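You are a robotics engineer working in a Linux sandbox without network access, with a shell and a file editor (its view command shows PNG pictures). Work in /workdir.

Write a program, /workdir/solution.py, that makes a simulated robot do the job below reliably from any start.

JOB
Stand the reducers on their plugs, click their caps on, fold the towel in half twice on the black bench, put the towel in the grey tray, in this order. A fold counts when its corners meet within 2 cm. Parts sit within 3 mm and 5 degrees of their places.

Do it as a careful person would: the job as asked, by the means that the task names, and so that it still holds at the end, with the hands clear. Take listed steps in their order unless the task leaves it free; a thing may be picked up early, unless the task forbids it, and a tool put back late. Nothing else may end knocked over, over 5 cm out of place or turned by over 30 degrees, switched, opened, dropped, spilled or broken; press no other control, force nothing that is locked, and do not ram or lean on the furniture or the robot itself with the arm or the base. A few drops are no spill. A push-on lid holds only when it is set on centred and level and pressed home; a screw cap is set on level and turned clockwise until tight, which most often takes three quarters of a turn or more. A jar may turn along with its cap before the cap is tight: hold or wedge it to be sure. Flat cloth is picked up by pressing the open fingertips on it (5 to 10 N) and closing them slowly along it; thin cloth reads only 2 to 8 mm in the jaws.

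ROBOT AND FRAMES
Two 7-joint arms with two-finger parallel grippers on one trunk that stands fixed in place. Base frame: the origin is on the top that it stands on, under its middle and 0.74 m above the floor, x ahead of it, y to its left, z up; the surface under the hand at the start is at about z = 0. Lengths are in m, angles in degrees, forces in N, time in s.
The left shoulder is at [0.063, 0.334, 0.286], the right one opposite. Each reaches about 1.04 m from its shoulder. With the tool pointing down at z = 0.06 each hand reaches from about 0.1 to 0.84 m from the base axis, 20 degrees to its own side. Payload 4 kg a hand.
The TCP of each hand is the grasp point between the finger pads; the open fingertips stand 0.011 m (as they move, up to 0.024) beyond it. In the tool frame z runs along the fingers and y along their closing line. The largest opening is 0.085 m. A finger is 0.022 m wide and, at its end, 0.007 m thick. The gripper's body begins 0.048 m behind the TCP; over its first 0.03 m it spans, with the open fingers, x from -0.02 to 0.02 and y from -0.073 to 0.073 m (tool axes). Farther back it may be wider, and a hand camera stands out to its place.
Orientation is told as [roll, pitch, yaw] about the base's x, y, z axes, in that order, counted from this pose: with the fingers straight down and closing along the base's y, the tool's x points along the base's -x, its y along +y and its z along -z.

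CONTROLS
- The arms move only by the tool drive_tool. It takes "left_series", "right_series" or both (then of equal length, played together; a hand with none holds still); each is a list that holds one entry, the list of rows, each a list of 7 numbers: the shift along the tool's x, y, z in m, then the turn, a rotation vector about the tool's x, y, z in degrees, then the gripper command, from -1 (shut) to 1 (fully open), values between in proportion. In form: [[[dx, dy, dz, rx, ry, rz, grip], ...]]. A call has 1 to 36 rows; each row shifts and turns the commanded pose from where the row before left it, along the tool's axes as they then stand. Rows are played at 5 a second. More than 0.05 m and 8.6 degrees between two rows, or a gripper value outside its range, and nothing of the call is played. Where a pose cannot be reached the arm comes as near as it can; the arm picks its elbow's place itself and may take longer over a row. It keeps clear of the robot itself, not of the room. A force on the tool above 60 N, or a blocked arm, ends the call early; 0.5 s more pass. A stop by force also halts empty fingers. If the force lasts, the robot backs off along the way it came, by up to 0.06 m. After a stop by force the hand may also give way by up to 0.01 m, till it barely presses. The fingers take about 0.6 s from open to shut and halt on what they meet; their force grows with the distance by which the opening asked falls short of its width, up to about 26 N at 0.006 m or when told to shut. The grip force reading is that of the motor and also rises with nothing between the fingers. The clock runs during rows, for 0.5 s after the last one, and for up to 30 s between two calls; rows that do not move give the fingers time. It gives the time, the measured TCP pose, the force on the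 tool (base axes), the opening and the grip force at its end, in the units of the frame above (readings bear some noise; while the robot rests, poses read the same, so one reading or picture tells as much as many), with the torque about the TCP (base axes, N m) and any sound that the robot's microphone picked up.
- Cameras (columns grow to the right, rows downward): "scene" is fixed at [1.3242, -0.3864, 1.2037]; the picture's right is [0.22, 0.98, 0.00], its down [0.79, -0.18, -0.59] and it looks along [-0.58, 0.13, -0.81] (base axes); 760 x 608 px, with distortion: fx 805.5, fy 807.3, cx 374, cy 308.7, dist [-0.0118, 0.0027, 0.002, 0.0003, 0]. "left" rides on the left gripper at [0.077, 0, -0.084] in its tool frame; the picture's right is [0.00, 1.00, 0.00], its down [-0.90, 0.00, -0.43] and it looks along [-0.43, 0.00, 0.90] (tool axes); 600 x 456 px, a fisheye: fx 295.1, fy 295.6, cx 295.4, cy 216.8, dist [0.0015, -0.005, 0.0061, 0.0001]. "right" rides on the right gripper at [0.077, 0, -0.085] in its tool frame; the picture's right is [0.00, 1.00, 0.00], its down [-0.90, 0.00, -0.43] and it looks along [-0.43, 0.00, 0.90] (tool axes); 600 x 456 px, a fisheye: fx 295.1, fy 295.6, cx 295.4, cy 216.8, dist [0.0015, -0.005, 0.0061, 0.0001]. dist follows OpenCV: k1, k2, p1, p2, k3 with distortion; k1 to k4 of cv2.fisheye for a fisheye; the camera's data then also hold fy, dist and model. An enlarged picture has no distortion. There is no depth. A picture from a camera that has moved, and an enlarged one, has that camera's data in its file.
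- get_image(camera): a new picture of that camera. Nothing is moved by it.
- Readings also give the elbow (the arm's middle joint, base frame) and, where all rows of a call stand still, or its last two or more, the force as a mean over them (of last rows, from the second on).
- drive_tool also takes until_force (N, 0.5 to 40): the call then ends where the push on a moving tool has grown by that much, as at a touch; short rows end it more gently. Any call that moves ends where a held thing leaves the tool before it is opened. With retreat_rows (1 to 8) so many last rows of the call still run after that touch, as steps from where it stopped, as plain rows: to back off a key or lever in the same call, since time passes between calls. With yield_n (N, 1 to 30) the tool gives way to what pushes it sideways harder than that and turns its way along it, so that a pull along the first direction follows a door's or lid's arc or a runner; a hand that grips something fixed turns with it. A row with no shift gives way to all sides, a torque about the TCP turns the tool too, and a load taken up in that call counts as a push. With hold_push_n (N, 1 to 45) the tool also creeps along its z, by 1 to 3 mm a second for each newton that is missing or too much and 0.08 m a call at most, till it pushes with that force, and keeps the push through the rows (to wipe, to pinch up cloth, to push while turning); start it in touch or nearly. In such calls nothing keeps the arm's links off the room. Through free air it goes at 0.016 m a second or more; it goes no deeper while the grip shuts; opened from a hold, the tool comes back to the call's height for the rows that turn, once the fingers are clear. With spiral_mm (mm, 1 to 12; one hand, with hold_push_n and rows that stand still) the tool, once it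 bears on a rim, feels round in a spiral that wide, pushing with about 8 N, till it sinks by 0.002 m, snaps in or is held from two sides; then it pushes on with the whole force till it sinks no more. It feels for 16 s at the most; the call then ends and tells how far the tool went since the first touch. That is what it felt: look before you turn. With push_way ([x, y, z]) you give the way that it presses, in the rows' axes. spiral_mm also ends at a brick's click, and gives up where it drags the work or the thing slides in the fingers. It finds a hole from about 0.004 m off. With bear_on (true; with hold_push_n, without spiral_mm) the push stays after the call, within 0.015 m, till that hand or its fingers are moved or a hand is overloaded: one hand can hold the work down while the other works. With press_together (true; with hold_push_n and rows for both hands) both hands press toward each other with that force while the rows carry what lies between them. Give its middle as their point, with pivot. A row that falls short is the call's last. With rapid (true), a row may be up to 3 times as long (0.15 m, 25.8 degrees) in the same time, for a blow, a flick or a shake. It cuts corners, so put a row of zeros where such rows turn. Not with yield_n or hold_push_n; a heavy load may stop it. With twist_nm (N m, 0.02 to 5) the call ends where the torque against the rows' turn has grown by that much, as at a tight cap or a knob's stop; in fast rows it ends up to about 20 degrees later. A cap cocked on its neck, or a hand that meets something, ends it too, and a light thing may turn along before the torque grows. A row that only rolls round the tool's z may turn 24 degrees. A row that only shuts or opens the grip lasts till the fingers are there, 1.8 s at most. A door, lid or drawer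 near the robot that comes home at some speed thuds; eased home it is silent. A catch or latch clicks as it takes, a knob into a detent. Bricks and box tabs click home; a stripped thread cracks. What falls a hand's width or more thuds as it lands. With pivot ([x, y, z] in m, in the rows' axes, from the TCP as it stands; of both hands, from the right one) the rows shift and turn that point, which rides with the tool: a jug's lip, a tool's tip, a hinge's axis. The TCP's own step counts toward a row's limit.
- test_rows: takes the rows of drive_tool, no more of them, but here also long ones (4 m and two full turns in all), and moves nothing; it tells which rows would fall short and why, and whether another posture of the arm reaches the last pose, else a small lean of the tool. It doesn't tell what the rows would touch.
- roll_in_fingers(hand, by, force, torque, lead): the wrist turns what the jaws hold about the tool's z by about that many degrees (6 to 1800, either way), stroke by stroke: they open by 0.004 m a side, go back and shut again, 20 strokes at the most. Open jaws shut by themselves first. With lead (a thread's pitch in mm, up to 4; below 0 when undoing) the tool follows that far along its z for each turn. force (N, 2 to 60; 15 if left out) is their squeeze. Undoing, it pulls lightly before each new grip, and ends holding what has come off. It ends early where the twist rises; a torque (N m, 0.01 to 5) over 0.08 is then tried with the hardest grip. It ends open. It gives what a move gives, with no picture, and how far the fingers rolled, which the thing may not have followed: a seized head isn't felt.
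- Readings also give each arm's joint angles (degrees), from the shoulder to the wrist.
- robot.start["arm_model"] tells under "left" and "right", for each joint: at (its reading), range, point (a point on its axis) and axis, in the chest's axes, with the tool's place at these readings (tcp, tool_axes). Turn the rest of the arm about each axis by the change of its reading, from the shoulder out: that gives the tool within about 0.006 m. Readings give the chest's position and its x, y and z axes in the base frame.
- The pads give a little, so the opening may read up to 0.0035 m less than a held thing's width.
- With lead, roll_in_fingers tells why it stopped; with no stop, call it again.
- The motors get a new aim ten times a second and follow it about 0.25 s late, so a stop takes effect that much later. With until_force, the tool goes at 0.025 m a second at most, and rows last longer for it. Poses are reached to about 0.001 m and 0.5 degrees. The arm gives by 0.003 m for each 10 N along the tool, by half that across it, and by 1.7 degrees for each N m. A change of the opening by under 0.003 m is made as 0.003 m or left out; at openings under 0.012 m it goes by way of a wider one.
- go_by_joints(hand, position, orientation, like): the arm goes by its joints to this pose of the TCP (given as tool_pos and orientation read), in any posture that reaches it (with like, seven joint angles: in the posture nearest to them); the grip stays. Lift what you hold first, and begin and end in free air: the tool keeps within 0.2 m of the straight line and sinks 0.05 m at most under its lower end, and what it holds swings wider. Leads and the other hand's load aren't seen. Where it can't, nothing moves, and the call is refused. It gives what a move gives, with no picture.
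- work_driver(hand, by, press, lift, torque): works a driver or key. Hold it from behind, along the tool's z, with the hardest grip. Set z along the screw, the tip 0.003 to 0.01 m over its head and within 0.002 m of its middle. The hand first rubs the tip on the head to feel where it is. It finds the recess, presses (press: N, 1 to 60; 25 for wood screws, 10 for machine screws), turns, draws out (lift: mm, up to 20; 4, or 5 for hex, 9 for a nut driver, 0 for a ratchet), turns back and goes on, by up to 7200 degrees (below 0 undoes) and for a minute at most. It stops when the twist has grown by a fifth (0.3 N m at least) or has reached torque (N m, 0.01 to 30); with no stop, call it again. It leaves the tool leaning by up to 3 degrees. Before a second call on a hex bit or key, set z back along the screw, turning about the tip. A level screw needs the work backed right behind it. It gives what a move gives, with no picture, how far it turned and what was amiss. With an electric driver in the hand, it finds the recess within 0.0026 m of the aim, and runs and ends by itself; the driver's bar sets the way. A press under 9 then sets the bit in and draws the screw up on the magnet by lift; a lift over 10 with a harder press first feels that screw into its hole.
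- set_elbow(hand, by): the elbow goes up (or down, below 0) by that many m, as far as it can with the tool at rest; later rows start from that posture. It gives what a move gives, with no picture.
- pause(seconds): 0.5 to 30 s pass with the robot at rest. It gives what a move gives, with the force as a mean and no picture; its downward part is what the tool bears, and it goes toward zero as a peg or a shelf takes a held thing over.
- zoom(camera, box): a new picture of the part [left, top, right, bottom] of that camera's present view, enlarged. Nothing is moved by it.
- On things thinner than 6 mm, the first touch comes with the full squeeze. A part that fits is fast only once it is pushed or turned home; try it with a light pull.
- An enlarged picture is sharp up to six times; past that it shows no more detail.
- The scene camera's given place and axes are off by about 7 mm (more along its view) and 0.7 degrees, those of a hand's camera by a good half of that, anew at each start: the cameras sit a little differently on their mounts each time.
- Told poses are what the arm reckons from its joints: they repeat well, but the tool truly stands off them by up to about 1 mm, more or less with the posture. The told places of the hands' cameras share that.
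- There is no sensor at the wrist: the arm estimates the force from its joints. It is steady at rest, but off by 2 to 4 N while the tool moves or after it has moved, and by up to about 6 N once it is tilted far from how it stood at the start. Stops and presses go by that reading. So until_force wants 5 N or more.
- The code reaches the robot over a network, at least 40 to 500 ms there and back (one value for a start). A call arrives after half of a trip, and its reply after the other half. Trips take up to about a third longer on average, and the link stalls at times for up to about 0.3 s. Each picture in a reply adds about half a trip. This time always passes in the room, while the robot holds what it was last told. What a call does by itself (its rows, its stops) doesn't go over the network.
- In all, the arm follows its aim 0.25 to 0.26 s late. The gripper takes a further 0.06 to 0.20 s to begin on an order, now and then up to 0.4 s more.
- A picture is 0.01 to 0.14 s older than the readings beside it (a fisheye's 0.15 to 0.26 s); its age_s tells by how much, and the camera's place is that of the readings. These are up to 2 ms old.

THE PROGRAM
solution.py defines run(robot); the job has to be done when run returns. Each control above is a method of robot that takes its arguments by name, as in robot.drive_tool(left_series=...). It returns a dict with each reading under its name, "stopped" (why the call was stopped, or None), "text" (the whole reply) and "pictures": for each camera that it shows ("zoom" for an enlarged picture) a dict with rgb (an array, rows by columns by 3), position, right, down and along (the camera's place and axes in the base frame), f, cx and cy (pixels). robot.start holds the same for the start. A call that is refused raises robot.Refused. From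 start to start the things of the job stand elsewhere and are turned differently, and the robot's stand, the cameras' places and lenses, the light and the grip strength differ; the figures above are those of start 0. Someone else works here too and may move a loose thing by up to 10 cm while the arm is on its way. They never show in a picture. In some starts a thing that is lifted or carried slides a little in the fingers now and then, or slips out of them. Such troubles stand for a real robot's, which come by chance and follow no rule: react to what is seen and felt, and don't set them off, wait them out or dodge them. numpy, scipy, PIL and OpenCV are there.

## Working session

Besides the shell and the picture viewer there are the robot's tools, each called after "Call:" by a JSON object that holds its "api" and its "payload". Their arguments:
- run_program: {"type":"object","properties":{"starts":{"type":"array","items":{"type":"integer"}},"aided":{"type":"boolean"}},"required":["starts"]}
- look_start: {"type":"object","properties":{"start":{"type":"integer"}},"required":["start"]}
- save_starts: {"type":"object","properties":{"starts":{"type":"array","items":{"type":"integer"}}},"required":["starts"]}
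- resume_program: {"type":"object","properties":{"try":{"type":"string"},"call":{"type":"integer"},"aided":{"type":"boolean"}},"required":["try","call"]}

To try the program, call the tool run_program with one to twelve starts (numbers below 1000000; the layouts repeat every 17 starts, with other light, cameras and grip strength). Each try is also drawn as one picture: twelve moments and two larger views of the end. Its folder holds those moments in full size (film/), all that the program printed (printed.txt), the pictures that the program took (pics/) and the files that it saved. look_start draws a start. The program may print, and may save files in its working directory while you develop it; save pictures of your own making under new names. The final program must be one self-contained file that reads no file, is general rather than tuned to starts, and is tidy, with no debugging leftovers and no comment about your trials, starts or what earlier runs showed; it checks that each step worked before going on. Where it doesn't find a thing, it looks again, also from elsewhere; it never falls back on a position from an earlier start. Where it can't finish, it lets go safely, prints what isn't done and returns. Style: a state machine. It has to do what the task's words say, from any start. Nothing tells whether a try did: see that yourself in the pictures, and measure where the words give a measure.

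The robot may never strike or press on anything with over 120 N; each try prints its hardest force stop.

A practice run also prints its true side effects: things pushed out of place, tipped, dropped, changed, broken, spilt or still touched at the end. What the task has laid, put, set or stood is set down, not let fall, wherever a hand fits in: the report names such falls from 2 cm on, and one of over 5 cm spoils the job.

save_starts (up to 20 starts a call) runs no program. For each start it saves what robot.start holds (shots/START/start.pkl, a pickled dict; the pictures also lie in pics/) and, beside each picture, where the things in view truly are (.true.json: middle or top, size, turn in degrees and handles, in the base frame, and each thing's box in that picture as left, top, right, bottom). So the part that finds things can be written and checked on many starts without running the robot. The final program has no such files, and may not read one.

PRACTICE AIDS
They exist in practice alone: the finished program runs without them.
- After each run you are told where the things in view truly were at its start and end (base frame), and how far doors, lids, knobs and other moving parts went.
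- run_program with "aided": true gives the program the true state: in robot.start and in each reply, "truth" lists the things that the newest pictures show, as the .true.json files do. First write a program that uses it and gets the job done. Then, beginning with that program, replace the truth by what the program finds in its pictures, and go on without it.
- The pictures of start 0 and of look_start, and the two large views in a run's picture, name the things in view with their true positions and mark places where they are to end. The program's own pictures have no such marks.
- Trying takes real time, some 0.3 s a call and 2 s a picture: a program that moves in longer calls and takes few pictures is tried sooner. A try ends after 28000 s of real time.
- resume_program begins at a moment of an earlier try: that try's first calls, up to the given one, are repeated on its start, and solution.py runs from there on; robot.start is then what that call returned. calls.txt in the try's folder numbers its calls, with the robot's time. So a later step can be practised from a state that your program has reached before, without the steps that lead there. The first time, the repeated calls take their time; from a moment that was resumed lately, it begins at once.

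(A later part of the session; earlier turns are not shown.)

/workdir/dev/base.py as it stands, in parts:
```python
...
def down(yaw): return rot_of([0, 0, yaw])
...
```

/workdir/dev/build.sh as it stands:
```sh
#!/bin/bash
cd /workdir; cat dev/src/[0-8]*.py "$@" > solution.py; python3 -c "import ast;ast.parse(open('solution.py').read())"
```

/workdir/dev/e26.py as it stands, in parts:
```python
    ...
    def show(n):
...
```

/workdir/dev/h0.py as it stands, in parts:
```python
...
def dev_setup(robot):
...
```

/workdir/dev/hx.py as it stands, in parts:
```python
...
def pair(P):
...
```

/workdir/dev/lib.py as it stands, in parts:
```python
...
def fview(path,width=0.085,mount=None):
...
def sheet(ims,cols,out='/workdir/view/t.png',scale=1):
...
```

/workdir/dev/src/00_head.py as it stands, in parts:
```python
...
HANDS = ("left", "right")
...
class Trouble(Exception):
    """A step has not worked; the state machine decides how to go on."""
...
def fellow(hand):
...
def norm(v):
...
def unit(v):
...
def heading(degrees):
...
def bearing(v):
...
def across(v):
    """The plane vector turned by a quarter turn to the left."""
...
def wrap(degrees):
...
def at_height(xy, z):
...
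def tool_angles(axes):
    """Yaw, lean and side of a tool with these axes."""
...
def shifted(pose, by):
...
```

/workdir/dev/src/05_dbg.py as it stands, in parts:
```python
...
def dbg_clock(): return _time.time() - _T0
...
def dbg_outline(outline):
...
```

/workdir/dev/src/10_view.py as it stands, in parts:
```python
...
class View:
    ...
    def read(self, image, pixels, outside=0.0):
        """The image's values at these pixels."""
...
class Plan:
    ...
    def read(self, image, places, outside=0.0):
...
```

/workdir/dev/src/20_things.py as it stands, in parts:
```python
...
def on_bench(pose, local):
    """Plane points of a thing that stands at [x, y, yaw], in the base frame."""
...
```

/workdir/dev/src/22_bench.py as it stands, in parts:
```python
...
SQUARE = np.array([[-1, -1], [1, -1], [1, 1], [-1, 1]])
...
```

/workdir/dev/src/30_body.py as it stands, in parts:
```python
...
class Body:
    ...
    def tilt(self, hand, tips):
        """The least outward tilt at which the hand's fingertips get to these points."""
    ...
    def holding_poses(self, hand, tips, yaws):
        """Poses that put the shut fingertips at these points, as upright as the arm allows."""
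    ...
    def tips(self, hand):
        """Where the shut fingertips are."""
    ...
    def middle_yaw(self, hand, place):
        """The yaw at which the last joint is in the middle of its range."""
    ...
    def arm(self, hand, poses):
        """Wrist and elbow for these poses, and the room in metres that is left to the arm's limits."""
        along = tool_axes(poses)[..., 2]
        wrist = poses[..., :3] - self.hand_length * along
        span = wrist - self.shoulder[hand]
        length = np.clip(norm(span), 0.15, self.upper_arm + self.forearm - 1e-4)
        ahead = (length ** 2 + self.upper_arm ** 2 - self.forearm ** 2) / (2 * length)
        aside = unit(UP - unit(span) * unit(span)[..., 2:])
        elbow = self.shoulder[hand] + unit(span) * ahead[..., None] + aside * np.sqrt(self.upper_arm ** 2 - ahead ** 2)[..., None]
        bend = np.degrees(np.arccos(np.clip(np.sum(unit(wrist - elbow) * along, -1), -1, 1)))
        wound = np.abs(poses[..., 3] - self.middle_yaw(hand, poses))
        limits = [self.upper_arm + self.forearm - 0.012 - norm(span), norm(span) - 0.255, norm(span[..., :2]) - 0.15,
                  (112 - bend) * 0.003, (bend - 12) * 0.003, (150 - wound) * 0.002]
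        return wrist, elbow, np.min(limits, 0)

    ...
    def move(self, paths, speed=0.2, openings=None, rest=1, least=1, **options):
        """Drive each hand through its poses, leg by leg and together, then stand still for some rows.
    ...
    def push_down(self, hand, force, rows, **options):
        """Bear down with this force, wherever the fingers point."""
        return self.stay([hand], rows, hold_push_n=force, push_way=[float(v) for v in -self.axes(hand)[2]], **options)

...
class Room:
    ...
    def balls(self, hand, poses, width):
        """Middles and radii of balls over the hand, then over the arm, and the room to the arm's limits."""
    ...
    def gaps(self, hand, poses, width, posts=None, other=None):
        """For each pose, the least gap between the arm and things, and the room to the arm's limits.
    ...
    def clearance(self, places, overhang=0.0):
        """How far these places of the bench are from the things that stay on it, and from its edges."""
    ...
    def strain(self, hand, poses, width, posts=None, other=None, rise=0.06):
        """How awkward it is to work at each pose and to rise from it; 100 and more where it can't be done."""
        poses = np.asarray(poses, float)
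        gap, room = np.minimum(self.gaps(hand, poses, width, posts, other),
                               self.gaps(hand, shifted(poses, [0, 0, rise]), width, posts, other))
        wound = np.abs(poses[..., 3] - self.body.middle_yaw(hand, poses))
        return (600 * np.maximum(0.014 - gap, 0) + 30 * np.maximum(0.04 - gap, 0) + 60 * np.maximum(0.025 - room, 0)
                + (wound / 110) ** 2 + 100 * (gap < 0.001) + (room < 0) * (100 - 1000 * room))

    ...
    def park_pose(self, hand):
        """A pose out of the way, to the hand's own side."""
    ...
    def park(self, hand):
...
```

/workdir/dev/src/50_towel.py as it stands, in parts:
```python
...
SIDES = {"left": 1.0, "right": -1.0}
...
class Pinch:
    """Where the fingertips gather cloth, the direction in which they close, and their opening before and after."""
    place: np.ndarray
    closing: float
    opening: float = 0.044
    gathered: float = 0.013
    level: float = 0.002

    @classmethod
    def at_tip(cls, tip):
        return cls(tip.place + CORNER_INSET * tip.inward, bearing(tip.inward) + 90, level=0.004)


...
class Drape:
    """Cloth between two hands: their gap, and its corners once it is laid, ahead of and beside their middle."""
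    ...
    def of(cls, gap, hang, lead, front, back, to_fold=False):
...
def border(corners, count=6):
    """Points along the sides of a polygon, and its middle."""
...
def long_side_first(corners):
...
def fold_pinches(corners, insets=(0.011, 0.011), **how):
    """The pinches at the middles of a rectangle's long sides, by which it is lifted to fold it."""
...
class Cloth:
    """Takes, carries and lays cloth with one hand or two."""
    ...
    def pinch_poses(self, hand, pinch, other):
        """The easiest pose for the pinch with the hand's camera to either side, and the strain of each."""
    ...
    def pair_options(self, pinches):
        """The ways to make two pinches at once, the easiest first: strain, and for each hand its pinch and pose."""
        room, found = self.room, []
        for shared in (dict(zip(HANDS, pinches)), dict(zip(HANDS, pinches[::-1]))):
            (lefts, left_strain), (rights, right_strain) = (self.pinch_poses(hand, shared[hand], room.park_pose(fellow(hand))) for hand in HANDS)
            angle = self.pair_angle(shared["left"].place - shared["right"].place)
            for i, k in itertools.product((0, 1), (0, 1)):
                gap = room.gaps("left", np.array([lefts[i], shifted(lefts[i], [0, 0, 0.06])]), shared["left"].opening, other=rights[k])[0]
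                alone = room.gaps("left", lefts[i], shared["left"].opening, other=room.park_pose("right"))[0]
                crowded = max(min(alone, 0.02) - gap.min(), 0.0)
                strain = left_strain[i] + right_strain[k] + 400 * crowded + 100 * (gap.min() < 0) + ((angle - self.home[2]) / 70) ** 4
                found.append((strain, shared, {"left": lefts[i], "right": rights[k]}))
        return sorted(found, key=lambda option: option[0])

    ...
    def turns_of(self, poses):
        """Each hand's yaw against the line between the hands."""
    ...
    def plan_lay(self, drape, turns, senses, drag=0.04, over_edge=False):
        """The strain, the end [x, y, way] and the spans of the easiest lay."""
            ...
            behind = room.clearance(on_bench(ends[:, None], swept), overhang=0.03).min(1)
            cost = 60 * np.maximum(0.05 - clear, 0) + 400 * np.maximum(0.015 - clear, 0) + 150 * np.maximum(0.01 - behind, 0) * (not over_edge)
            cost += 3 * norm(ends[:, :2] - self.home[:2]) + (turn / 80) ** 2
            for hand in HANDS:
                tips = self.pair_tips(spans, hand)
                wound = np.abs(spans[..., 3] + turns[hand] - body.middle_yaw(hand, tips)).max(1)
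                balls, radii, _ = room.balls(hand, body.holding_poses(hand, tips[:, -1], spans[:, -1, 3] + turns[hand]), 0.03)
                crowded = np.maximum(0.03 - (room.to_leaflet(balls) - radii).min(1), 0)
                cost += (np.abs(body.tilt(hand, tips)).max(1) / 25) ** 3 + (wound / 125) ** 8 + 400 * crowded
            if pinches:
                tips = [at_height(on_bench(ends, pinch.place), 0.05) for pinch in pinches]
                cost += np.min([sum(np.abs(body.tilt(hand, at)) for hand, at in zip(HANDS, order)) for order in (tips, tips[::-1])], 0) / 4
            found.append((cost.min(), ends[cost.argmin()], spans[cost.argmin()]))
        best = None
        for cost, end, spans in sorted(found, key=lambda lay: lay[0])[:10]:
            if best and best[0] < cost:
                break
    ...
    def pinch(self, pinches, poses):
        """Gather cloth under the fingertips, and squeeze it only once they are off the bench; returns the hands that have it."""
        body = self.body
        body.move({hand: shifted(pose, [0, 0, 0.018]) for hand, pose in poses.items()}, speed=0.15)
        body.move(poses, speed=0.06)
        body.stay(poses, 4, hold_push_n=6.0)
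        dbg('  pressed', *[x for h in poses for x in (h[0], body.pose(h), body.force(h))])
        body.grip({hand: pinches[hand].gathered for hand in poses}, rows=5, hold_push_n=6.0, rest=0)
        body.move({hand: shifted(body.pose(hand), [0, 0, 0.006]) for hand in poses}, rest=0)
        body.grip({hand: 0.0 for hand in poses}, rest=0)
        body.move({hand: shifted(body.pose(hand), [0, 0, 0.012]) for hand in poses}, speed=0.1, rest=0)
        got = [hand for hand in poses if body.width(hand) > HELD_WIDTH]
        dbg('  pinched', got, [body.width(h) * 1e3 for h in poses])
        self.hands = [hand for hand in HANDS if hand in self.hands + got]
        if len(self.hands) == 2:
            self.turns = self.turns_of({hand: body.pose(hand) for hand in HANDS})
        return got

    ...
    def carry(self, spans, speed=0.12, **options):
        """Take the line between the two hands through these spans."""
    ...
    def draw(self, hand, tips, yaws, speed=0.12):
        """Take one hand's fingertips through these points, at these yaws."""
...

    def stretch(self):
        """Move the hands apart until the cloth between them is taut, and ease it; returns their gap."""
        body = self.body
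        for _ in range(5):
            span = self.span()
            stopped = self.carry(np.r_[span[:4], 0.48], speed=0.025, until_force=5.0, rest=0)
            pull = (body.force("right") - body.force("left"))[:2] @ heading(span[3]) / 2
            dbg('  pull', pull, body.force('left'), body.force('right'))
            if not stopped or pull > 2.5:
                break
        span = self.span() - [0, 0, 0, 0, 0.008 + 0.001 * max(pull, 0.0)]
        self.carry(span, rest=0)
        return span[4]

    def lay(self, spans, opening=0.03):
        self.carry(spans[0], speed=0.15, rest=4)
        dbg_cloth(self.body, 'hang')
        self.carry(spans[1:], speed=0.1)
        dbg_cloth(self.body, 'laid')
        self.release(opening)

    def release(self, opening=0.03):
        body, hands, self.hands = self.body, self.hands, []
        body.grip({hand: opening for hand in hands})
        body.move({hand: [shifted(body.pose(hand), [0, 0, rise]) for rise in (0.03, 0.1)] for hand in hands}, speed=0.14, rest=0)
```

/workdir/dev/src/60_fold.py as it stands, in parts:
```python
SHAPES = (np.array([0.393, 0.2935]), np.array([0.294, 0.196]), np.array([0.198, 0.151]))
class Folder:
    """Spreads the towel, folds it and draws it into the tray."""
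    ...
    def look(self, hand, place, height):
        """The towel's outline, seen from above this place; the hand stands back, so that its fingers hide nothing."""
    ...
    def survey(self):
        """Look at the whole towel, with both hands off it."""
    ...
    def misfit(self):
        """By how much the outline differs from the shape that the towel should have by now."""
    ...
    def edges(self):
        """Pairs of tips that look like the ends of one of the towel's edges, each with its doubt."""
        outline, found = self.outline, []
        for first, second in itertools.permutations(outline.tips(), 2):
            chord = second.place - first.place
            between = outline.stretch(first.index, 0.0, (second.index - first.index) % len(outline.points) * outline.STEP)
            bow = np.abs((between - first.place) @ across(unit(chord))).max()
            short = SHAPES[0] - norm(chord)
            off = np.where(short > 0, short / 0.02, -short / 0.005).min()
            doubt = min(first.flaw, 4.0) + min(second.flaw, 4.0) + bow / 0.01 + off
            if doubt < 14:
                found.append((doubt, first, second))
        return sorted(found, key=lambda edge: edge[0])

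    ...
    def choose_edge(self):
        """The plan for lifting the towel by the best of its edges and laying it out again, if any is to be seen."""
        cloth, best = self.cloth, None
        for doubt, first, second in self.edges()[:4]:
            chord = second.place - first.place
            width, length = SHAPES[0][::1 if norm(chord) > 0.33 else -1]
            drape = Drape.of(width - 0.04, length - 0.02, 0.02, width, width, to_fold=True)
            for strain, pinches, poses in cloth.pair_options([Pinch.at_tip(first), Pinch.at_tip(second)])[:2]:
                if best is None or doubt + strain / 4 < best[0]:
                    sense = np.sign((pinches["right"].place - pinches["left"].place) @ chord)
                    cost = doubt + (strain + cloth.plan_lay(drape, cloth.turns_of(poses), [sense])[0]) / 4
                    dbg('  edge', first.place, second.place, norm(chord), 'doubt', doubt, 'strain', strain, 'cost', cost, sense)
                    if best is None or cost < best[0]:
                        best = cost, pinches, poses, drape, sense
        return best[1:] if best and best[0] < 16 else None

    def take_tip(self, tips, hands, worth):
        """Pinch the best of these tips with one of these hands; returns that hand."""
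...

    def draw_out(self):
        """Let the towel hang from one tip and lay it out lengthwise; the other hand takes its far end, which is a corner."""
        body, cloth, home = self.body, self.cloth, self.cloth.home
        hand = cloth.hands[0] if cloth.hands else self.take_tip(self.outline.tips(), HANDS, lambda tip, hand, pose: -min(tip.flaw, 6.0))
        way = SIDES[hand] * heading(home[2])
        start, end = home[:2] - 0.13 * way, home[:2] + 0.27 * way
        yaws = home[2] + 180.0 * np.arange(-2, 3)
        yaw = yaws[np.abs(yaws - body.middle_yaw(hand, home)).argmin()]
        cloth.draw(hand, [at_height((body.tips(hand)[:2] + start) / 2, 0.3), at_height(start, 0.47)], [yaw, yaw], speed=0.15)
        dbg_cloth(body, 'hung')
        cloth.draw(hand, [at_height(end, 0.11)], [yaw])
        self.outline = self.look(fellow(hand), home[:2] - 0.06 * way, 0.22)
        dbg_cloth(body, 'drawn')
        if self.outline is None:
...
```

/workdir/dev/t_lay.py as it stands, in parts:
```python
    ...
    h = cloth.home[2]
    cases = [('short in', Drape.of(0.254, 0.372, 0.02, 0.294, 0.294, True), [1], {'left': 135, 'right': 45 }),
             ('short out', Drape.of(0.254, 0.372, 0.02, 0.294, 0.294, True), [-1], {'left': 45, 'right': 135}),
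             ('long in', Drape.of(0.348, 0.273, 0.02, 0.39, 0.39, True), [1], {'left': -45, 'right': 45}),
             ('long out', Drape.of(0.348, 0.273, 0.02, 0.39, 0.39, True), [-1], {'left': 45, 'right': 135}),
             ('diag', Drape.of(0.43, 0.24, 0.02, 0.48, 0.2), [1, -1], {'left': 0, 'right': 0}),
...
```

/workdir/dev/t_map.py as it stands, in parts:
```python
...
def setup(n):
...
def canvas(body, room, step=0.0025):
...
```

View /workdir/view/t.png

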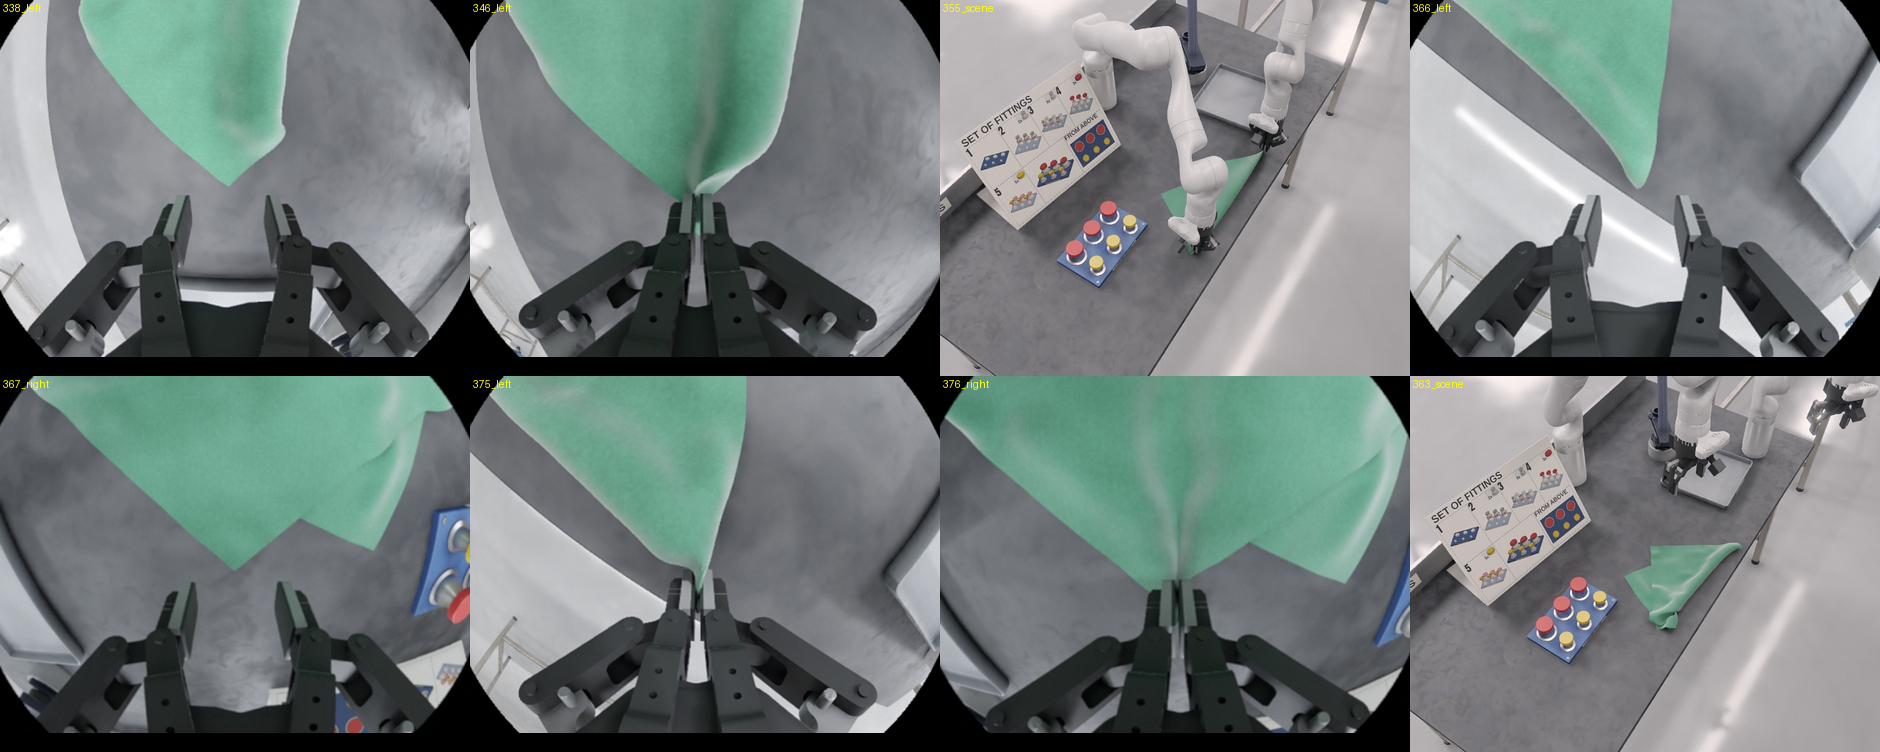

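```bash
cd /workdir && python3 - <<'EOF'
p='/workdir/dev/src/50_towel.py'; s=open(p).read()
a=s.index('    def stretch(self):'); b=s.index('    def release(')
s=s[:a]+'''    def lay(self, spans, opening=0.03, speed=0.1):
        """Lift the cloth until it hangs, take it to the first of these spans, and lay it along the others."""
        span = self.span()
        self.carry([np.r_[span[:2], 0.8 * spans[0, 2], span[3], spans[0, 4]], spans[0]], speed=0.14, rest=4)
        dbg_cloth(self.body, 'hang')
        self.carry(spans[1:], speed=speed)
        dbg_cloth(self.body, 'laid')
        self.release(opening)
        dbg_cloth(self.body, 'free')

'''+s[b:]
open(p,'w').write(s)

p='/workdir/dev/src/60_fold.py'; s=open(p).read()
a=s.index('    def draw_out(self):')
s=s[:a]+'''    def draw_out(self, hand):
        """Let the towel hang from this hand and lay it out lengthwise, with the hand still holding it."""
        body, cloth, home = self.body, self.cloth, self.cloth.home
        way = SIDES[hand] * heading(home[2])
        start = home[:2] - way * min((0.13, 0.08, 0.03), key=lambda back: max(body.tilt(hand, at_height(home[:2] - back * way, 0.47)), 40) - back)
        yaws = home[2] + 180.0 * np.arange(-2, 3)
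        yaw = yaws[np.abs(yaws - body.middle_yaw(hand, home)).argmin()]
        cloth.draw(hand, [at_height((body.tips(hand)[:2] + start) / 2, 0.3), at_height(start, 0.47)], [yaw, yaw], speed=0.15)
        dbg_cloth(body, 'hung')
        cloth.draw(hand, [at_height(start + 0.4 * way, 0.09)], [yaw])
        self.expected = start + 0.1 * way

    def take_far_end(self, holder):
        """With the free hand, take the end of the drawn-out towel that is farthest from the other, which is a corner."""
        body, held = self.body, self.body.tips(holder)[:2]
        self.outline = self.look(fellow(holder), self.expected, 0.22)
        dbg_cloth(body, 'drawn')
        if self.outline is None:
            raise Trouble("the towel's far end isn't seen")
        dbg_outline(self.outline)

        def worth(tip, hand, pose):
            wound = pose[3] - body.middle_yaw(hand, self.cloth.home)
            return norm(tip.place - held) / 0.015 - min(tip.flaw, 4.0) - (wound / 120) ** 4

        self.take_tip(self.outline.tips(), [fellow(holder)], worth)

    def lay_by_diagonal(self):
        """Get hold of two opposite corners, and lay the towel down by them, so that its edges show."""
        cloth = self.cloth
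        hand = self.take_tip(self.outline.tips(), HANDS, lambda tip, hand, pose: -min(tip.flaw, 6.0))
        for last in (False, False, True):
            self.draw_out(hand)
            self.take_far_end(hand)
            gap = cloth.span()[4] + 0.04
            dbg('  length', gap)
            if gap > 0.35 or last:
                break
            cloth.draw(hand, [at_height(self.body.tips(hand), 0.04)], [self.body.pose(hand)[3]])
            cloth.release([hand], 0.05)
            self.room.park(hand)
            hand = fellow(hand)
        self.lay(Drape.of(gap, 0.25, 0.02, gap + 0.05, 0.22), (1, -1))

    def lay(self, drape, senses, opening=0.03, over_edge=False):
        cost, end, spans = self.cloth.plan_lay(drape, self.cloth.turns, senses, over_edge=over_edge)
        dbg('  lay', cost, end, drape.gap)
        self.expected, self.crease = on_bench(end, drape.corners.mean(0)), end[:2]
        self.cloth.lay(spans, opening, speed=0.08 if over_edge else 0.1)

    # ------------------------------------------------------------ folding it

    def long_middles(self):
        """The outline's corners, so ordered that the first side is the long one nearest to the last fold."""
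        corners = self.outline.corners()[0]
        near, far = (norm(corners[k:k + 2].mean(0) - self.crease) for k in (0, 2)) if self.folds else (0, 1)
        return np.roll(corners, 2 * int(far < near), 0)

    def fold(self):
        """Lift the towel by the middles of its long sides, so that its halves hang together, and lay it down."""
        cloth, second = self.cloth, self.folds == 1
        corners = self.long_middles()
        pinches = fold_pinches(corners, (0.012, 0.017), opening=0.052, gathered=0.014) if second else fold_pinches(corners)
        length, width = SHAPES[self.folds]
        lead = 0.026 if second else 0.018
        drape = Drape.of(norm(pinches[0].place - pinches[1].place) + (0.0 if second else 0.002), length / 2 - lead, lead, width, width, to_fold=not second)
        plans = []
        for strain, shared, poses in cloth.pair_options(pinches)[:3]:
            if not plans or strain < min(plans)[0]:
                cost, end, spans = cloth.plan_lay(drape, cloth.turns_of(poses), [1] if second else [1, -1], over_edge=second)
                plans.append((strain + cost, np.sign(wrap(end[2] - spans[0, 3])), shared, poses))
        cost, sense, shared, poses = min(plans, key=lambda plan: plan[0])
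        dbg('  fold', [p[0] for p in plans], sense, poses['left'], poses['right'])
        if not second:
            lag = -sense * 0.002 * across(unit(shared["left"].place - shared["right"].place))
            poses = {hand: shifted(pose, lag) for hand, pose in poses.items()}
        self.take(shared, poses)
        self.lay(drape, [sense], 0.04 if second else 0.03, over_edge=second)
        self.folds += 1

    # ------------------------------------------------------------ putting it away

    def route(self, start, way):
        """[x, y, z, direction] of the grip that draws the folded towel from here to the tray, over its rim and into it."""
        tray = self.room.tray[:2]
        middle = on_bench(start, [-0.063, 0.0])
        shares = np.linspace(0.0, 1.0, 9)
        ways = start[2] + np.minimum(1.4 * shares, 1.0) * wrap(way - start[2])
        places = middle + shares[:, None] * (tray - 0.24 * heading(way) - middle) + 0.063 * heading(ways)
        steps = np.array([(-0.14, 0.05), (-0.05, 0.05), (0.03, 0.035), (0.068, 0.014)])
        return np.r_[np.c_[places, np.full(len(places), 0.015), ways],
                     np.c_[tray + steps[:, :1] * heading(way), steps[:, 1], np.full(len(steps), ways[-1])]]

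    def stow(self):
        """Take the folded towel by its thick edge and draw it into the tray."""
        body, room, cloth = self.body, self.room, self.cloth
        corners = self.long_middles()
        outward = -across(unit(corners[1] - corners[0]))
        start = np.r_[corners[:2].mean(0) - 0.012 * outward, bearing(outward)]
        pinch = Pinch(start[:2], start[2], opening=0.05, gathered=0.018, level=0.005, force=5.0)
        rim = border(Drape.of(0.0, 0.14, 0.012, 0.2, 0.2).corners)
        plans = []
        for hand in HANDS:
            away = room.park_pose(fellow(hand))
            for (pose, strain), way in itertools.product(zip(*cloth.pinch_poses(hand, pinch, away)), room.tray[2] + np.arange(0, 360, 90)):
                route = self.route(start, way)
                clear = room.clearance(on_bench(route[:9, None, [0, 1, 3]], rim)).min()
                route[:, 3] += pose[3] - start[2]
                poses = body.holding_poses(hand, route[:, :3], route[:, 3])
                cost = strain + room.strain(hand, poses, 0.04, other=away).max() + norm(poses[:, 4:]).max() / 4 + 600 * max(0.02 - clear, 0)
                plans.append((cost + abs(wrap(way - start[2])) / 90, hand, pose, route))
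        cost, hand, pose, route = min(plans, key=lambda plan: plan[0])
        dbg('  stow', sorted(p[0] for p in plans)[:3], hand, pose, route[-1])
        room.park(fellow(hand))
        self.take({hand: pinch}, {hand: pose})
        cloth.draw(hand, route[:9, :3], route[:9, 3], speed=0.08)
        dbg_cloth(body, 'lined')
        cloth.draw(hand, route[9:, :3], route[9:, 3], speed=0.08)
        cloth.release([hand], 0.04)
        self.expected = room.tray[:2]
'''
s=s.replace('''            drape = Drape.of(width - 0.04, length - 0.02, 0.02, width, width, to_fold=True)
            for strain, pinches, poses in cloth.pair_options([Pinch.at_tip(first), Pinch.at_tip(second)])[:2]:
''','''            pair = [Pinch.at_tip(first), Pinch.at_tip(second)]
            drape = Drape.of(norm(pair[0].place - pair[1].place) - 0.004, length - 0.02, 0.02, width, width, to_fold=True)
            for strain, pinches, poses in cloth.pair_options(pair)[:2]:
''')
s=s.replace("if doubt < 14:","if doubt < 10:")
open(p,'w').write(s)

p='/workdir/dev/src/50_towel.py'; s=open(p).read()
s=s.replace('''    level: float = 0.002
''','''    level: float = 0.002
    force: float = 6.0
''')
s=s.replace('''        body = self.body
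        body.move({hand: shifted(pose, [0, 0, 0.018])''','''        body, force = self.body, min(pinches[hand].force for hand in poses)
        body.move({hand: shifted(pose, [0, 0, 0.018])''').replace("hold_push_n=6.0","hold_push_n=force")
s=s.replace('''    def release(self, opening=0.03):
        body, hands, self.hands = self.body, self.hands, []
''','''    def release(self, hands, opening):
        body, self.hands = self.body, [hand for hand in self.hands if hand not in hands]
''').replace("self.release(opening)","self.release(HANDS, opening)")
open(p,'w').write(s)
EOF
cat > dev/h1.py <<'EOF'

def run(robot):
    job = dev_setup(robot); body, room = job.body, job.room
    f = Folder(body, room)
    for k in range(5):
        dbg('== round %d %.0f (%.0f)' % (k, body.reading['time'], dbg_clock()))
        f.survey()
        if f.outline.area > 0.1 and f.misfit() < 0.006: break
        if k == 4: return
        plan = f.choose_edge()
        if plan:
            f.take(*plan[:2]); f.lay(plan[2], [plan[3]])
        else:
            f.lay_by_diagonal()
    for k in range(2):
        dbg('== fold %d %.0f (%.0f)' % (k, body.reading['time'], dbg_clock()))
        f.fold(); f.survey(); f.misfit()
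    dbg('== stow %.0f (%.0f)' % (body.reading['time'], dbg_clock()))
    f.stow(); f.survey(); f.misfit()
EOF
./dev/build.sh dev/h0.py dev/h1.py
cat > dev/t_stow.py <<'EOF'
exec(open('/workdir/dev/t_map.py').read().split("if __name__")[0])
np.set_printoptions(linewidth=200, suppress=True, precision=3)
def dbg(*a): print(*a)
def dbg_cloth(*a): pass
ims = []
class Stop(Exception): pass
for n in (0, 2, 4, 5, 6, 7, 8, 9, 11, 12, 14, 15):
    body, room = setup(n); f = Folder(body, room); cloth = f.cloth
    im, px = canvas(body, room)
    class O:
        def corners(s): return long_side_first(s.c), 0.0
    f.outline = O()
    def take(pinches, poses):
        for h in poses: cv2.circle(im, tuple(px(pinches[h].place)), 4, (255, 80, 80) if h == 'left' else (80, 160, 255))
        if len(poses) == 2: cloth.turns = cloth.turns_of(poses)
    f.take = take
    def lay(drape, senses, opening=0.03, over_edge=False):
        cost, end, spans = cloth.plan_lay(drape, cloth.turns, senses, over_edge=over_edge)
        f.outline.c = on_bench(end, drape.corners); f.crease = end[:2]
        cv2.polylines(im, [px(f.outline.c)], True, (0, 255, 255 * over_edge)); print(n, 'lay', round(cost, 1))
    f.lay = lay
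    room.park = lambda h: None
    cloth.draw = lambda h, tips, yaws, speed: cv2.polylines(im, [px(tips)], False, (255, 80, 80) if h == 'left' else (80, 160, 255))
    cloth.release = lambda *a: None
    f.outline.c = on_bench(cloth.home, SQUARE * SHAPES[0] / 2 + [0, 0.05]); cv2.polylines(im, [px(f.outline.c)], True, (200, 200, 0))
    t = time.time(); f.fold(); t1 = time.time(); f.fold(); t2 = time.time(); f.stow(); print('times', t1 - t, t2 - t1, time.time() - t2)
    ims.append(im[:270, 20:400])
sheet(ims, 4)
EOF
python3 dev/t_stow.py | cut -c1-200 | head -40
```

```text
  fold [np.float64(8.048926903406947), np.float64(7.367290838922316)] -1.0 [ 0.546  0.029  0.024 45.084  0.     0.   ] [  0.354  -0.163   0.024 225.084   0.      0.   ]
0 lay 2.9
  fold [np.float64(160.8011441606836), np.float64(946.2149387515365), np.float64(356.4582508146202)] 1.0 [ 0.343 -0.099  0.023 -7.416  0.    -0.   ] [  0.509  -0.121   0.023 172.584   0.      0.   ]
0 lay 153.7
  stow [np.float64(3.1789814157613048), np.float64(115.13073540839098), np.float64(164.48732797603463)] right [  0.504  -0.14    0.026 315.084   0.      0.   ] [  0.103   0.165   0.014 229.5  ]
times 2.8669326305389404 0.10188484191894531 0.0680093765258789
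  fold [np.float64(378.8323405006418), np.float64(127.16316532155994)] -1.0 [  0.236  -0.285   0.024 179.845   0.      0.   ] [  0.507  -0.286   0.024 179.845   0.      0.   ]
2 lay 3.1
  fold [np.float64(197.11801064822075), np.float64(356.81352321657994), np.float64(397.4746530727967)] 1.0 [  0.276  -0.288   0.023 -15.155   0.     -0.   ] [  0.437  -0.332   0.023 164.845   0.      
2 lay 189.0
  stow [np.float64(7.336804723562165), np.float64(16.589975180537575), np.float64(148.75898487062074)] right [  0.357  -0.42    0.026 269.845   0.      0.   ] [  0.27    0.122   0.014 205.5  ]
times 2.7721588611602783 0.09898114204406738 0.06712007522583008
  fold [np.float64(367.2040799686214), np.float64(128.22480817406375)] -1.0 [  0.234  -0.286   0.024 180.044   0.      0.   ] [  0.505  -0.286   0.024 180.044   0.      0.   ]
4 lay 3.4
  fold [np.float64(193.64703368485172), np.float64(356.805813906462), np.float64(397.6271665284221)] 1.0 [  0.273  -0.289   0.023 -14.956   0.     -0.   ] [  0.435  -0.333   0.023 165.044   0.      0.
4 lay 185.5
  stow [np.float64(4.145688840762189), np.float64(16.67930940451561), np.float64(169.22021884597322)] right [  0.371  -0.451   0.026 270.044   0.      0.   ] [  0.285   0.098   0.014 189.   ]
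times 2.560194969177246 0.0900428295135498 0.06615567207336426
  fold [np.float64(9.350913558305944), np.float64(8.075745645519518)] -1.0 [ 0.499  0.003  0.024 44.981  0.     0.   ] [  0.308  -0.188   0.025 224.981  -4.      0.   ]
5 lay 2.7
  fold [np.float64(150.62518560063452), np.float64(1020.7377612008288), np.float64(355.6342347883101)] 1.0 [ 0.294 -0.146  0.023 -0.019  0.    -0.   ] [  0.462  -0.146   0.023 179.981   0.      0.   ]
5 lay 143.8
  stow [np.float64(3.3662221480459547), np.float64(7.570108968189203), np.float64(113.67751859134648)] right [  0.467  -0.177   0.026 314.981   0.      0.   ] [  0.134   0.197   0.014 220.5  ]
times 2.6018002033233643 0.08672332763671875 0.06252050399780273
  fold [np.float64(375.7964120489431), np.float64(126.97209639332355)] -1.0 [  0.235  -0.286   0.024 179.843   0.      0.   ] [  0.507  -0.287   0.024 179.843   0.      0.   ]
6 lay 3.1
  fold [np.float64(196.919801565243), np.float64(356.81626519269355), np.float64(397.6685475165981)] 1.0 [  0.275  -0.289   0.023 -15.157   0.     -0.   ] [  0.436  -0.333   0.023 164.843   0.      0.
6 lay 188.8
  stow [np.float64(4.577407506350505), np.float64(13.93850867519734), np.float64(88.54623597757528)] right [  0.356  -0.421   0.026 269.843   0.      0.   ] [  0.283   0.102   0.014 194.25 ]
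times 2.497354745864868 0.08708357810974121 0.060808420181274414
  fold [np.float64(133.76748026608442), np.float64(378.43714122767744)] -1.0 [  0.233  -0.358   0.024 180.033   0.      0.   ] [  0.505  -0.358   0.024 180.033   0.      0.   ]
7 lay 3.3
  fold [np.float64(189.47728637696414), np.float64(356.6613673440137), np.float64(402.3518548242914)] 1.0 [  0.28   -0.327   0.023 -22.467   0.     -0.   ] [  0.435  -0.391   0.023 157.533   0.      0
7 lay 181.4
  stow [np.float64(23.90787838535258), np.float64(28.015527409638995), np.float64(91.01495493725596)] right [  0.37   -0.538   0.026 270.033   0.      0.   ] [  0.265   0.094   0.014 157.5  ]
times 2.531437635421753 0.08815932273864746 0.0594937801361084
  fold [np.float64(7.827976940537653), np.float64(7.285923702308386)] -1.0 [ 0.569  0.005  0.024 45.194  0.     0.   ] [  0.378  -0.188   0.024 225.194   0.      0.   ]
8 lay 3.1
  fold [np.float64(159.7778941771561), np.float64(992.0569345698926), np.float64(356.65508250213384)] 1.0 [  0.35   -0.103   0.023 -14.806   0.     -0.   ] [  0.511  -0.146   0.023 165.194   0.      0
8 lay 152.5
```

View /workdir/view/t.png

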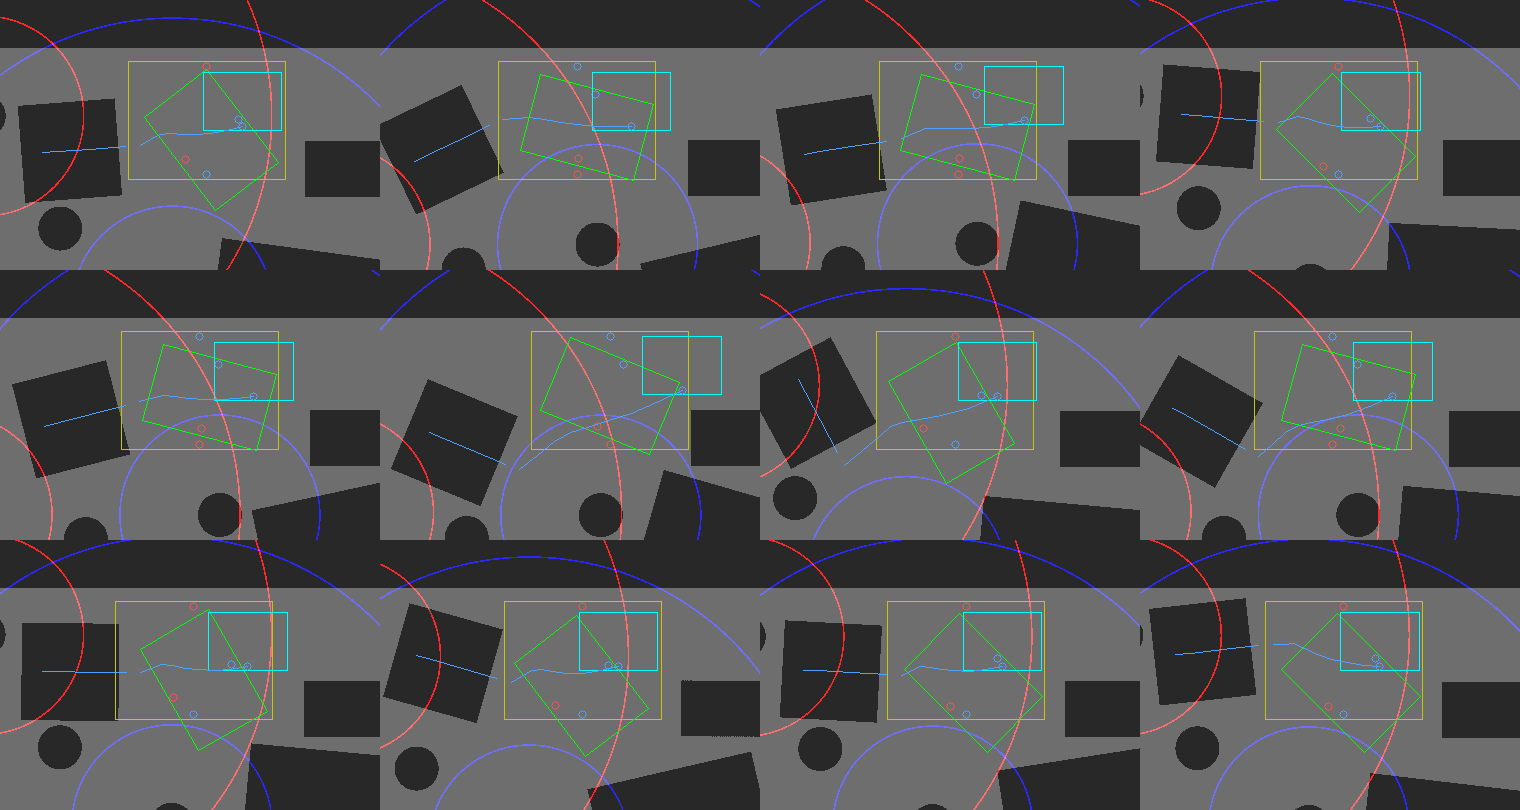

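```bash
cd /workdir && cat > /tmp/t.py <<'EOF'
exec(open('/workdir/dev/lib.py').read())
np.set_printoptions(linewidth=200, suppress=True, precision=3)
for f in sorted(glob.glob('/workdir/runs/040_start1/pics/*.png'))[-14:]:
    if 'scene' in f: continue
    v = fview(f); p, R, _ = v.tool; h = v.camera
    sh = np.array([0.063, 0.334 if h == 'left' else -0.334])
    a = tool_angles(R); print(f[-14:], p, a, 'wound', wrap(a[0] - bearing(p[:2] - sh) - 180))
EOF
python3 /tmp/t.py; cut -c1-200 runs/040_start1/dbg.txt; tail -5 runs/040_start1/calls.txt; ls runs/040_start1
```

```text
s/486_left.png [ 0.436 -0.085  0.028] [-109.712   -0.284    0.086] wound 118.67619900573948
/487_right.png [ 0.379 -0.246  0.03 ] [70.591 -0.206  0.03 ] wound -124.86753832315799
s/493_left.png [ 0.385 -0.033  0.035] [-45.017  -0.134  -0.311] wound -176.30122508963797
/494_right.png [ 0.507 -0.154  0.035] [135.193   0.032   0.444] wound -66.9237827237404
s/498_left.png [ 0.385 -0.032  0.138] [-45.022  -0.123  -0.212] wound -176.36519600370409
/499_right.png [ 0.507 -0.153  0.137] [135.181   0.096   0.029] wound -66.9949002275298
/503_right.png [ 0.514 -0.035  0.22 ] [-146.257    0.236    0.205] wound 0.26714886086119805
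pressed [23.0 22.4] [6.1 5.5] [52.7 52.7]
part [26.8 26.0] [7.6 6.6] [10.5 10.5] [[-21.9 -1.8] [24.0 -1.1] [23.7 -2.1] [-20.6 -1.2]]
risen [28.0 29.3] [-0.200 1.2] [10.0 10.0]
shut [28.3 29.6] [-1.3 1.7] [3.5 3.2] [[-20.2 -0.215] [19.9 -0.727] [20.5 -2.0] [-19.9 0.727]]
hang [[17.0 16.0 8.0 -3.0] [-105.0 -87.0 -92.0 -100.0] [-113.0 -113.0 -120.0 -112.0]]
laid [[126.0 125.0 128.0 119.0] [-106.0 -92.0 -99.0 -92.0] [6.0 12.0 3.0 1.0]]
free [[125.0 124.0 128.0 118.0] [-106.0 -92.0 -98.0 -92.0] [7.0 12.0 4.0 2.0]]
  towel [[0.460 0.071 0.007] [0.464 0.056 0.002] [0.467 0.067 0.004] [0.469 0.060 0.012]] sides [0.016 0.012 0.011 0.015] diag [0.009 0.012] {'centre': [0.482, -0.046, 0.005], 'top_z': 0.024, 'lies_op
   meet 0-3 [-9.0 11.0 -5.0] 1-2 [-3.0 -11.0 -2.0] 0-1 [-4.0 15.0 5.0] 3-2 [2.0 -7.0 8.0] max 16.3
outline [[0.350 -0.032] [0.493 -0.173] [0.601 -0.068] [0.461 0.071]] stray 4.7 [200.5 150.7 197.7 151.6] 0
441 679.3 s get_image
442 679.4 s get_image
443 684.9 s drive_tool
444 688.1 s drive_tool
445 688.2 s get_image
calls.txt
dbg.txt
film
film.png
pics
printed.txt
solution.py
```

```bash
cd /workdir && python3 - <<'EOF'
p='/workdir/dev/src/30_body.py'; s=open(p).read()
s=s.replace("(150 - wound) * 0.002]","(195 - wound) * 0.002]")
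s=s.replace("+ (wound / 110) ** 2 + 100","+ (wound / 110) ** 2 + (wound / 145) ** 8 + 100")
open(p,'w').write(s)
p='/workdir/dev/src/50_towel.py'; s=open(p).read()
s=s.replace("(wound / 125) ** 8","(wound / 140) ** 8")
s=s.replace('''                found.append((strain, shared, {"left": lefts[i], "right": rights[k]}))
''','''                poses = {"left": lefts[i], "right": rights[k]}
                for hand in HANDS:
                    later = poses[hand][3] + self.home[2] - angle - self.body.middle_yaw(hand, self.home)
                    strain += (later / 150) ** 8
                found.append((strain, shared, poses))
''')
open(p,'w').write(s)
EOF
cat > /tmp/t.py <<'EOF'
exec(open('/workdir/dev/t_map.py').read().split("if __name__")[0])
np.set_printoptions(linewidth=200, suppress=True, precision=3)
body, room = setup(2); cloth = Cloth(body, room)
L = np.array([0.236, -0.285, 0.024, 180, 0, 0]); R = np.array([0.507, -0.286, 0.024, 180, 0, 0])
for dz in (0, 0.06):
    a, ra, _ = room.balls('left', shifted(L, [0, 0, dz]), 0.044); b, rb, _ = room.balls('right', R, 0.044)
    d = norm(a[:, None] - b) - ra[:, None] - rb; i, k = np.unravel_index(d.argmin(), d.shape); print(d.min(), i, k, a[i], b[k])
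print(room.gaps('left', L, 0.044, other=room.park_pose('right')), room.gaps('right', R, 0.044, other=room.park_pose('left')), body.arm('right', R), body.arm('left', L))
EOF
python3 /tmp/t.py
```

```text
0.01062319287079215 16 27 [ 0.236 -0.285  0.334] [ 0.173 -0.323  0.411]
-0.020562492850223532 16 27 [ 0.236 -0.285  0.394] [ 0.173 -0.323  0.411]
(np.float64(0.031027272727272723), np.float64(0.07924179016747102)) (np.float64(0.031027272727272723), np.float64(0.060671991932276306)) (array([ 0.507, -0.286,  0.334]), array([ 0.34 , -0.304,  0.6  ]), np.float64(0.060671991932276306)) (array([ 0.236, -0.285,  0.334]), array([ 0.163, -0.021,  0.489]), np.float64(0.07924179016747102))
```

```bash
cd /workdir && cat > dev/t_stow.py <<'EOF'
exec(open('/workdir/dev/t_map.py').read().split("if __name__")[0])
np.set_printoptions(linewidth=200, suppress=True, precision=3)
LOG = []
def dbg(*a):
    if a[0] in ('  fold', '  stow'): LOG.append('%s %.0f' % (a[0][2], min(a[1])))
def dbg_cloth(*a): pass
ims = []
for n in map(int, sys.argv[1:]):
  body, room = setup(n)
  cases = [('short in', Drape.of(0.25, 0.372, 0.02, 0.294, 0.294, True), [1], {'left': 135, 'right': 45 }),
           ('short out', Drape.of(0.25, 0.372, 0.02, 0.294, 0.294, True), [-1], {'left': 45, 'right': 135}),
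           ('long in', Drape.of(0.345, 0.273, 0.02, 0.39, 0.39, True), [1], {'left': 135, 'right': 45}),
           ('long out', Drape.of(0.345, 0.273, 0.02, 0.39, 0.39, True), [-1], {'left': 45, 'right': 135})]
  for name, drape, senses, turns in cases:
    LOG.clear()
    f = Folder(body, room); cloth = f.cloth
    im, px = canvas(body, room)
    class O:
        def corners(s): return long_side_first(s.c), 0.0
    f.outline = O()
    def take(pinches, poses):
        for h in poses: cv2.circle(im, tuple(px(pinches[h].place)), 4, (255, 80, 80) if h == 'left' else (80, 160, 255))
        if len(poses) == 2: cloth.turns = cloth.turns_of(poses); LOG.append('(%d %d)' % (poses['left'][4], poses['right'][4]))
    f.take = take
    def lay(drape, senses, opening=0.03, over_edge=False):
        cost, end, spans = cloth.plan_lay(drape, cloth.turns, senses, over_edge=over_edge)
        f.outline.c = on_bench(end, drape.corners); f.crease = end[:2]
        cv2.polylines(im, [px(f.outline.c)], True, (0, 255, 255 * over_edge))
    f.lay = lay
    room.park = lambda h: None
    cloth.draw = lambda h, tips, yaws, speed: cv2.polylines(im, [px(tips)], False, (255, 80, 80) if h == 'left' else (80, 160, 255))
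    cloth.release = lambda *a: None
    R = []
    for a, b in itertools.product((0, 180, -180), repeat=2):
        T = {'left': turns['left'] + a, 'right': turns['right'] + b}
        if max(abs(T[k] + cloth.home[2] - body.middle_yaw(k, cloth.home[:2])) for k in HANDS) < 160: R.append(cloth.plan_lay(drape, T, senses))
    cost, end, spans = min(R, key=lambda r: r[0]); LOG.append('%d %s %.0f' % (n, name, cost))
    f.outline.c = on_bench(end, drape.corners); cv2.polylines(im, [px(f.outline.c)], True, (200, 200, 0))
    f.fold(); f.fold(); f.stow()
    cv2.putText(im, ' '.join(LOG), (25, 15), 0, 0.42, (255, 255, 0), 1)
    ims.append(im[:250, 20:420])
sheet(ims, 4)
EOF
time python3 dev/t_stow.py 0 11 2 7 4
```

```text
real	1m50.143s
user	1m48.925s
sys	0m0.349s
```

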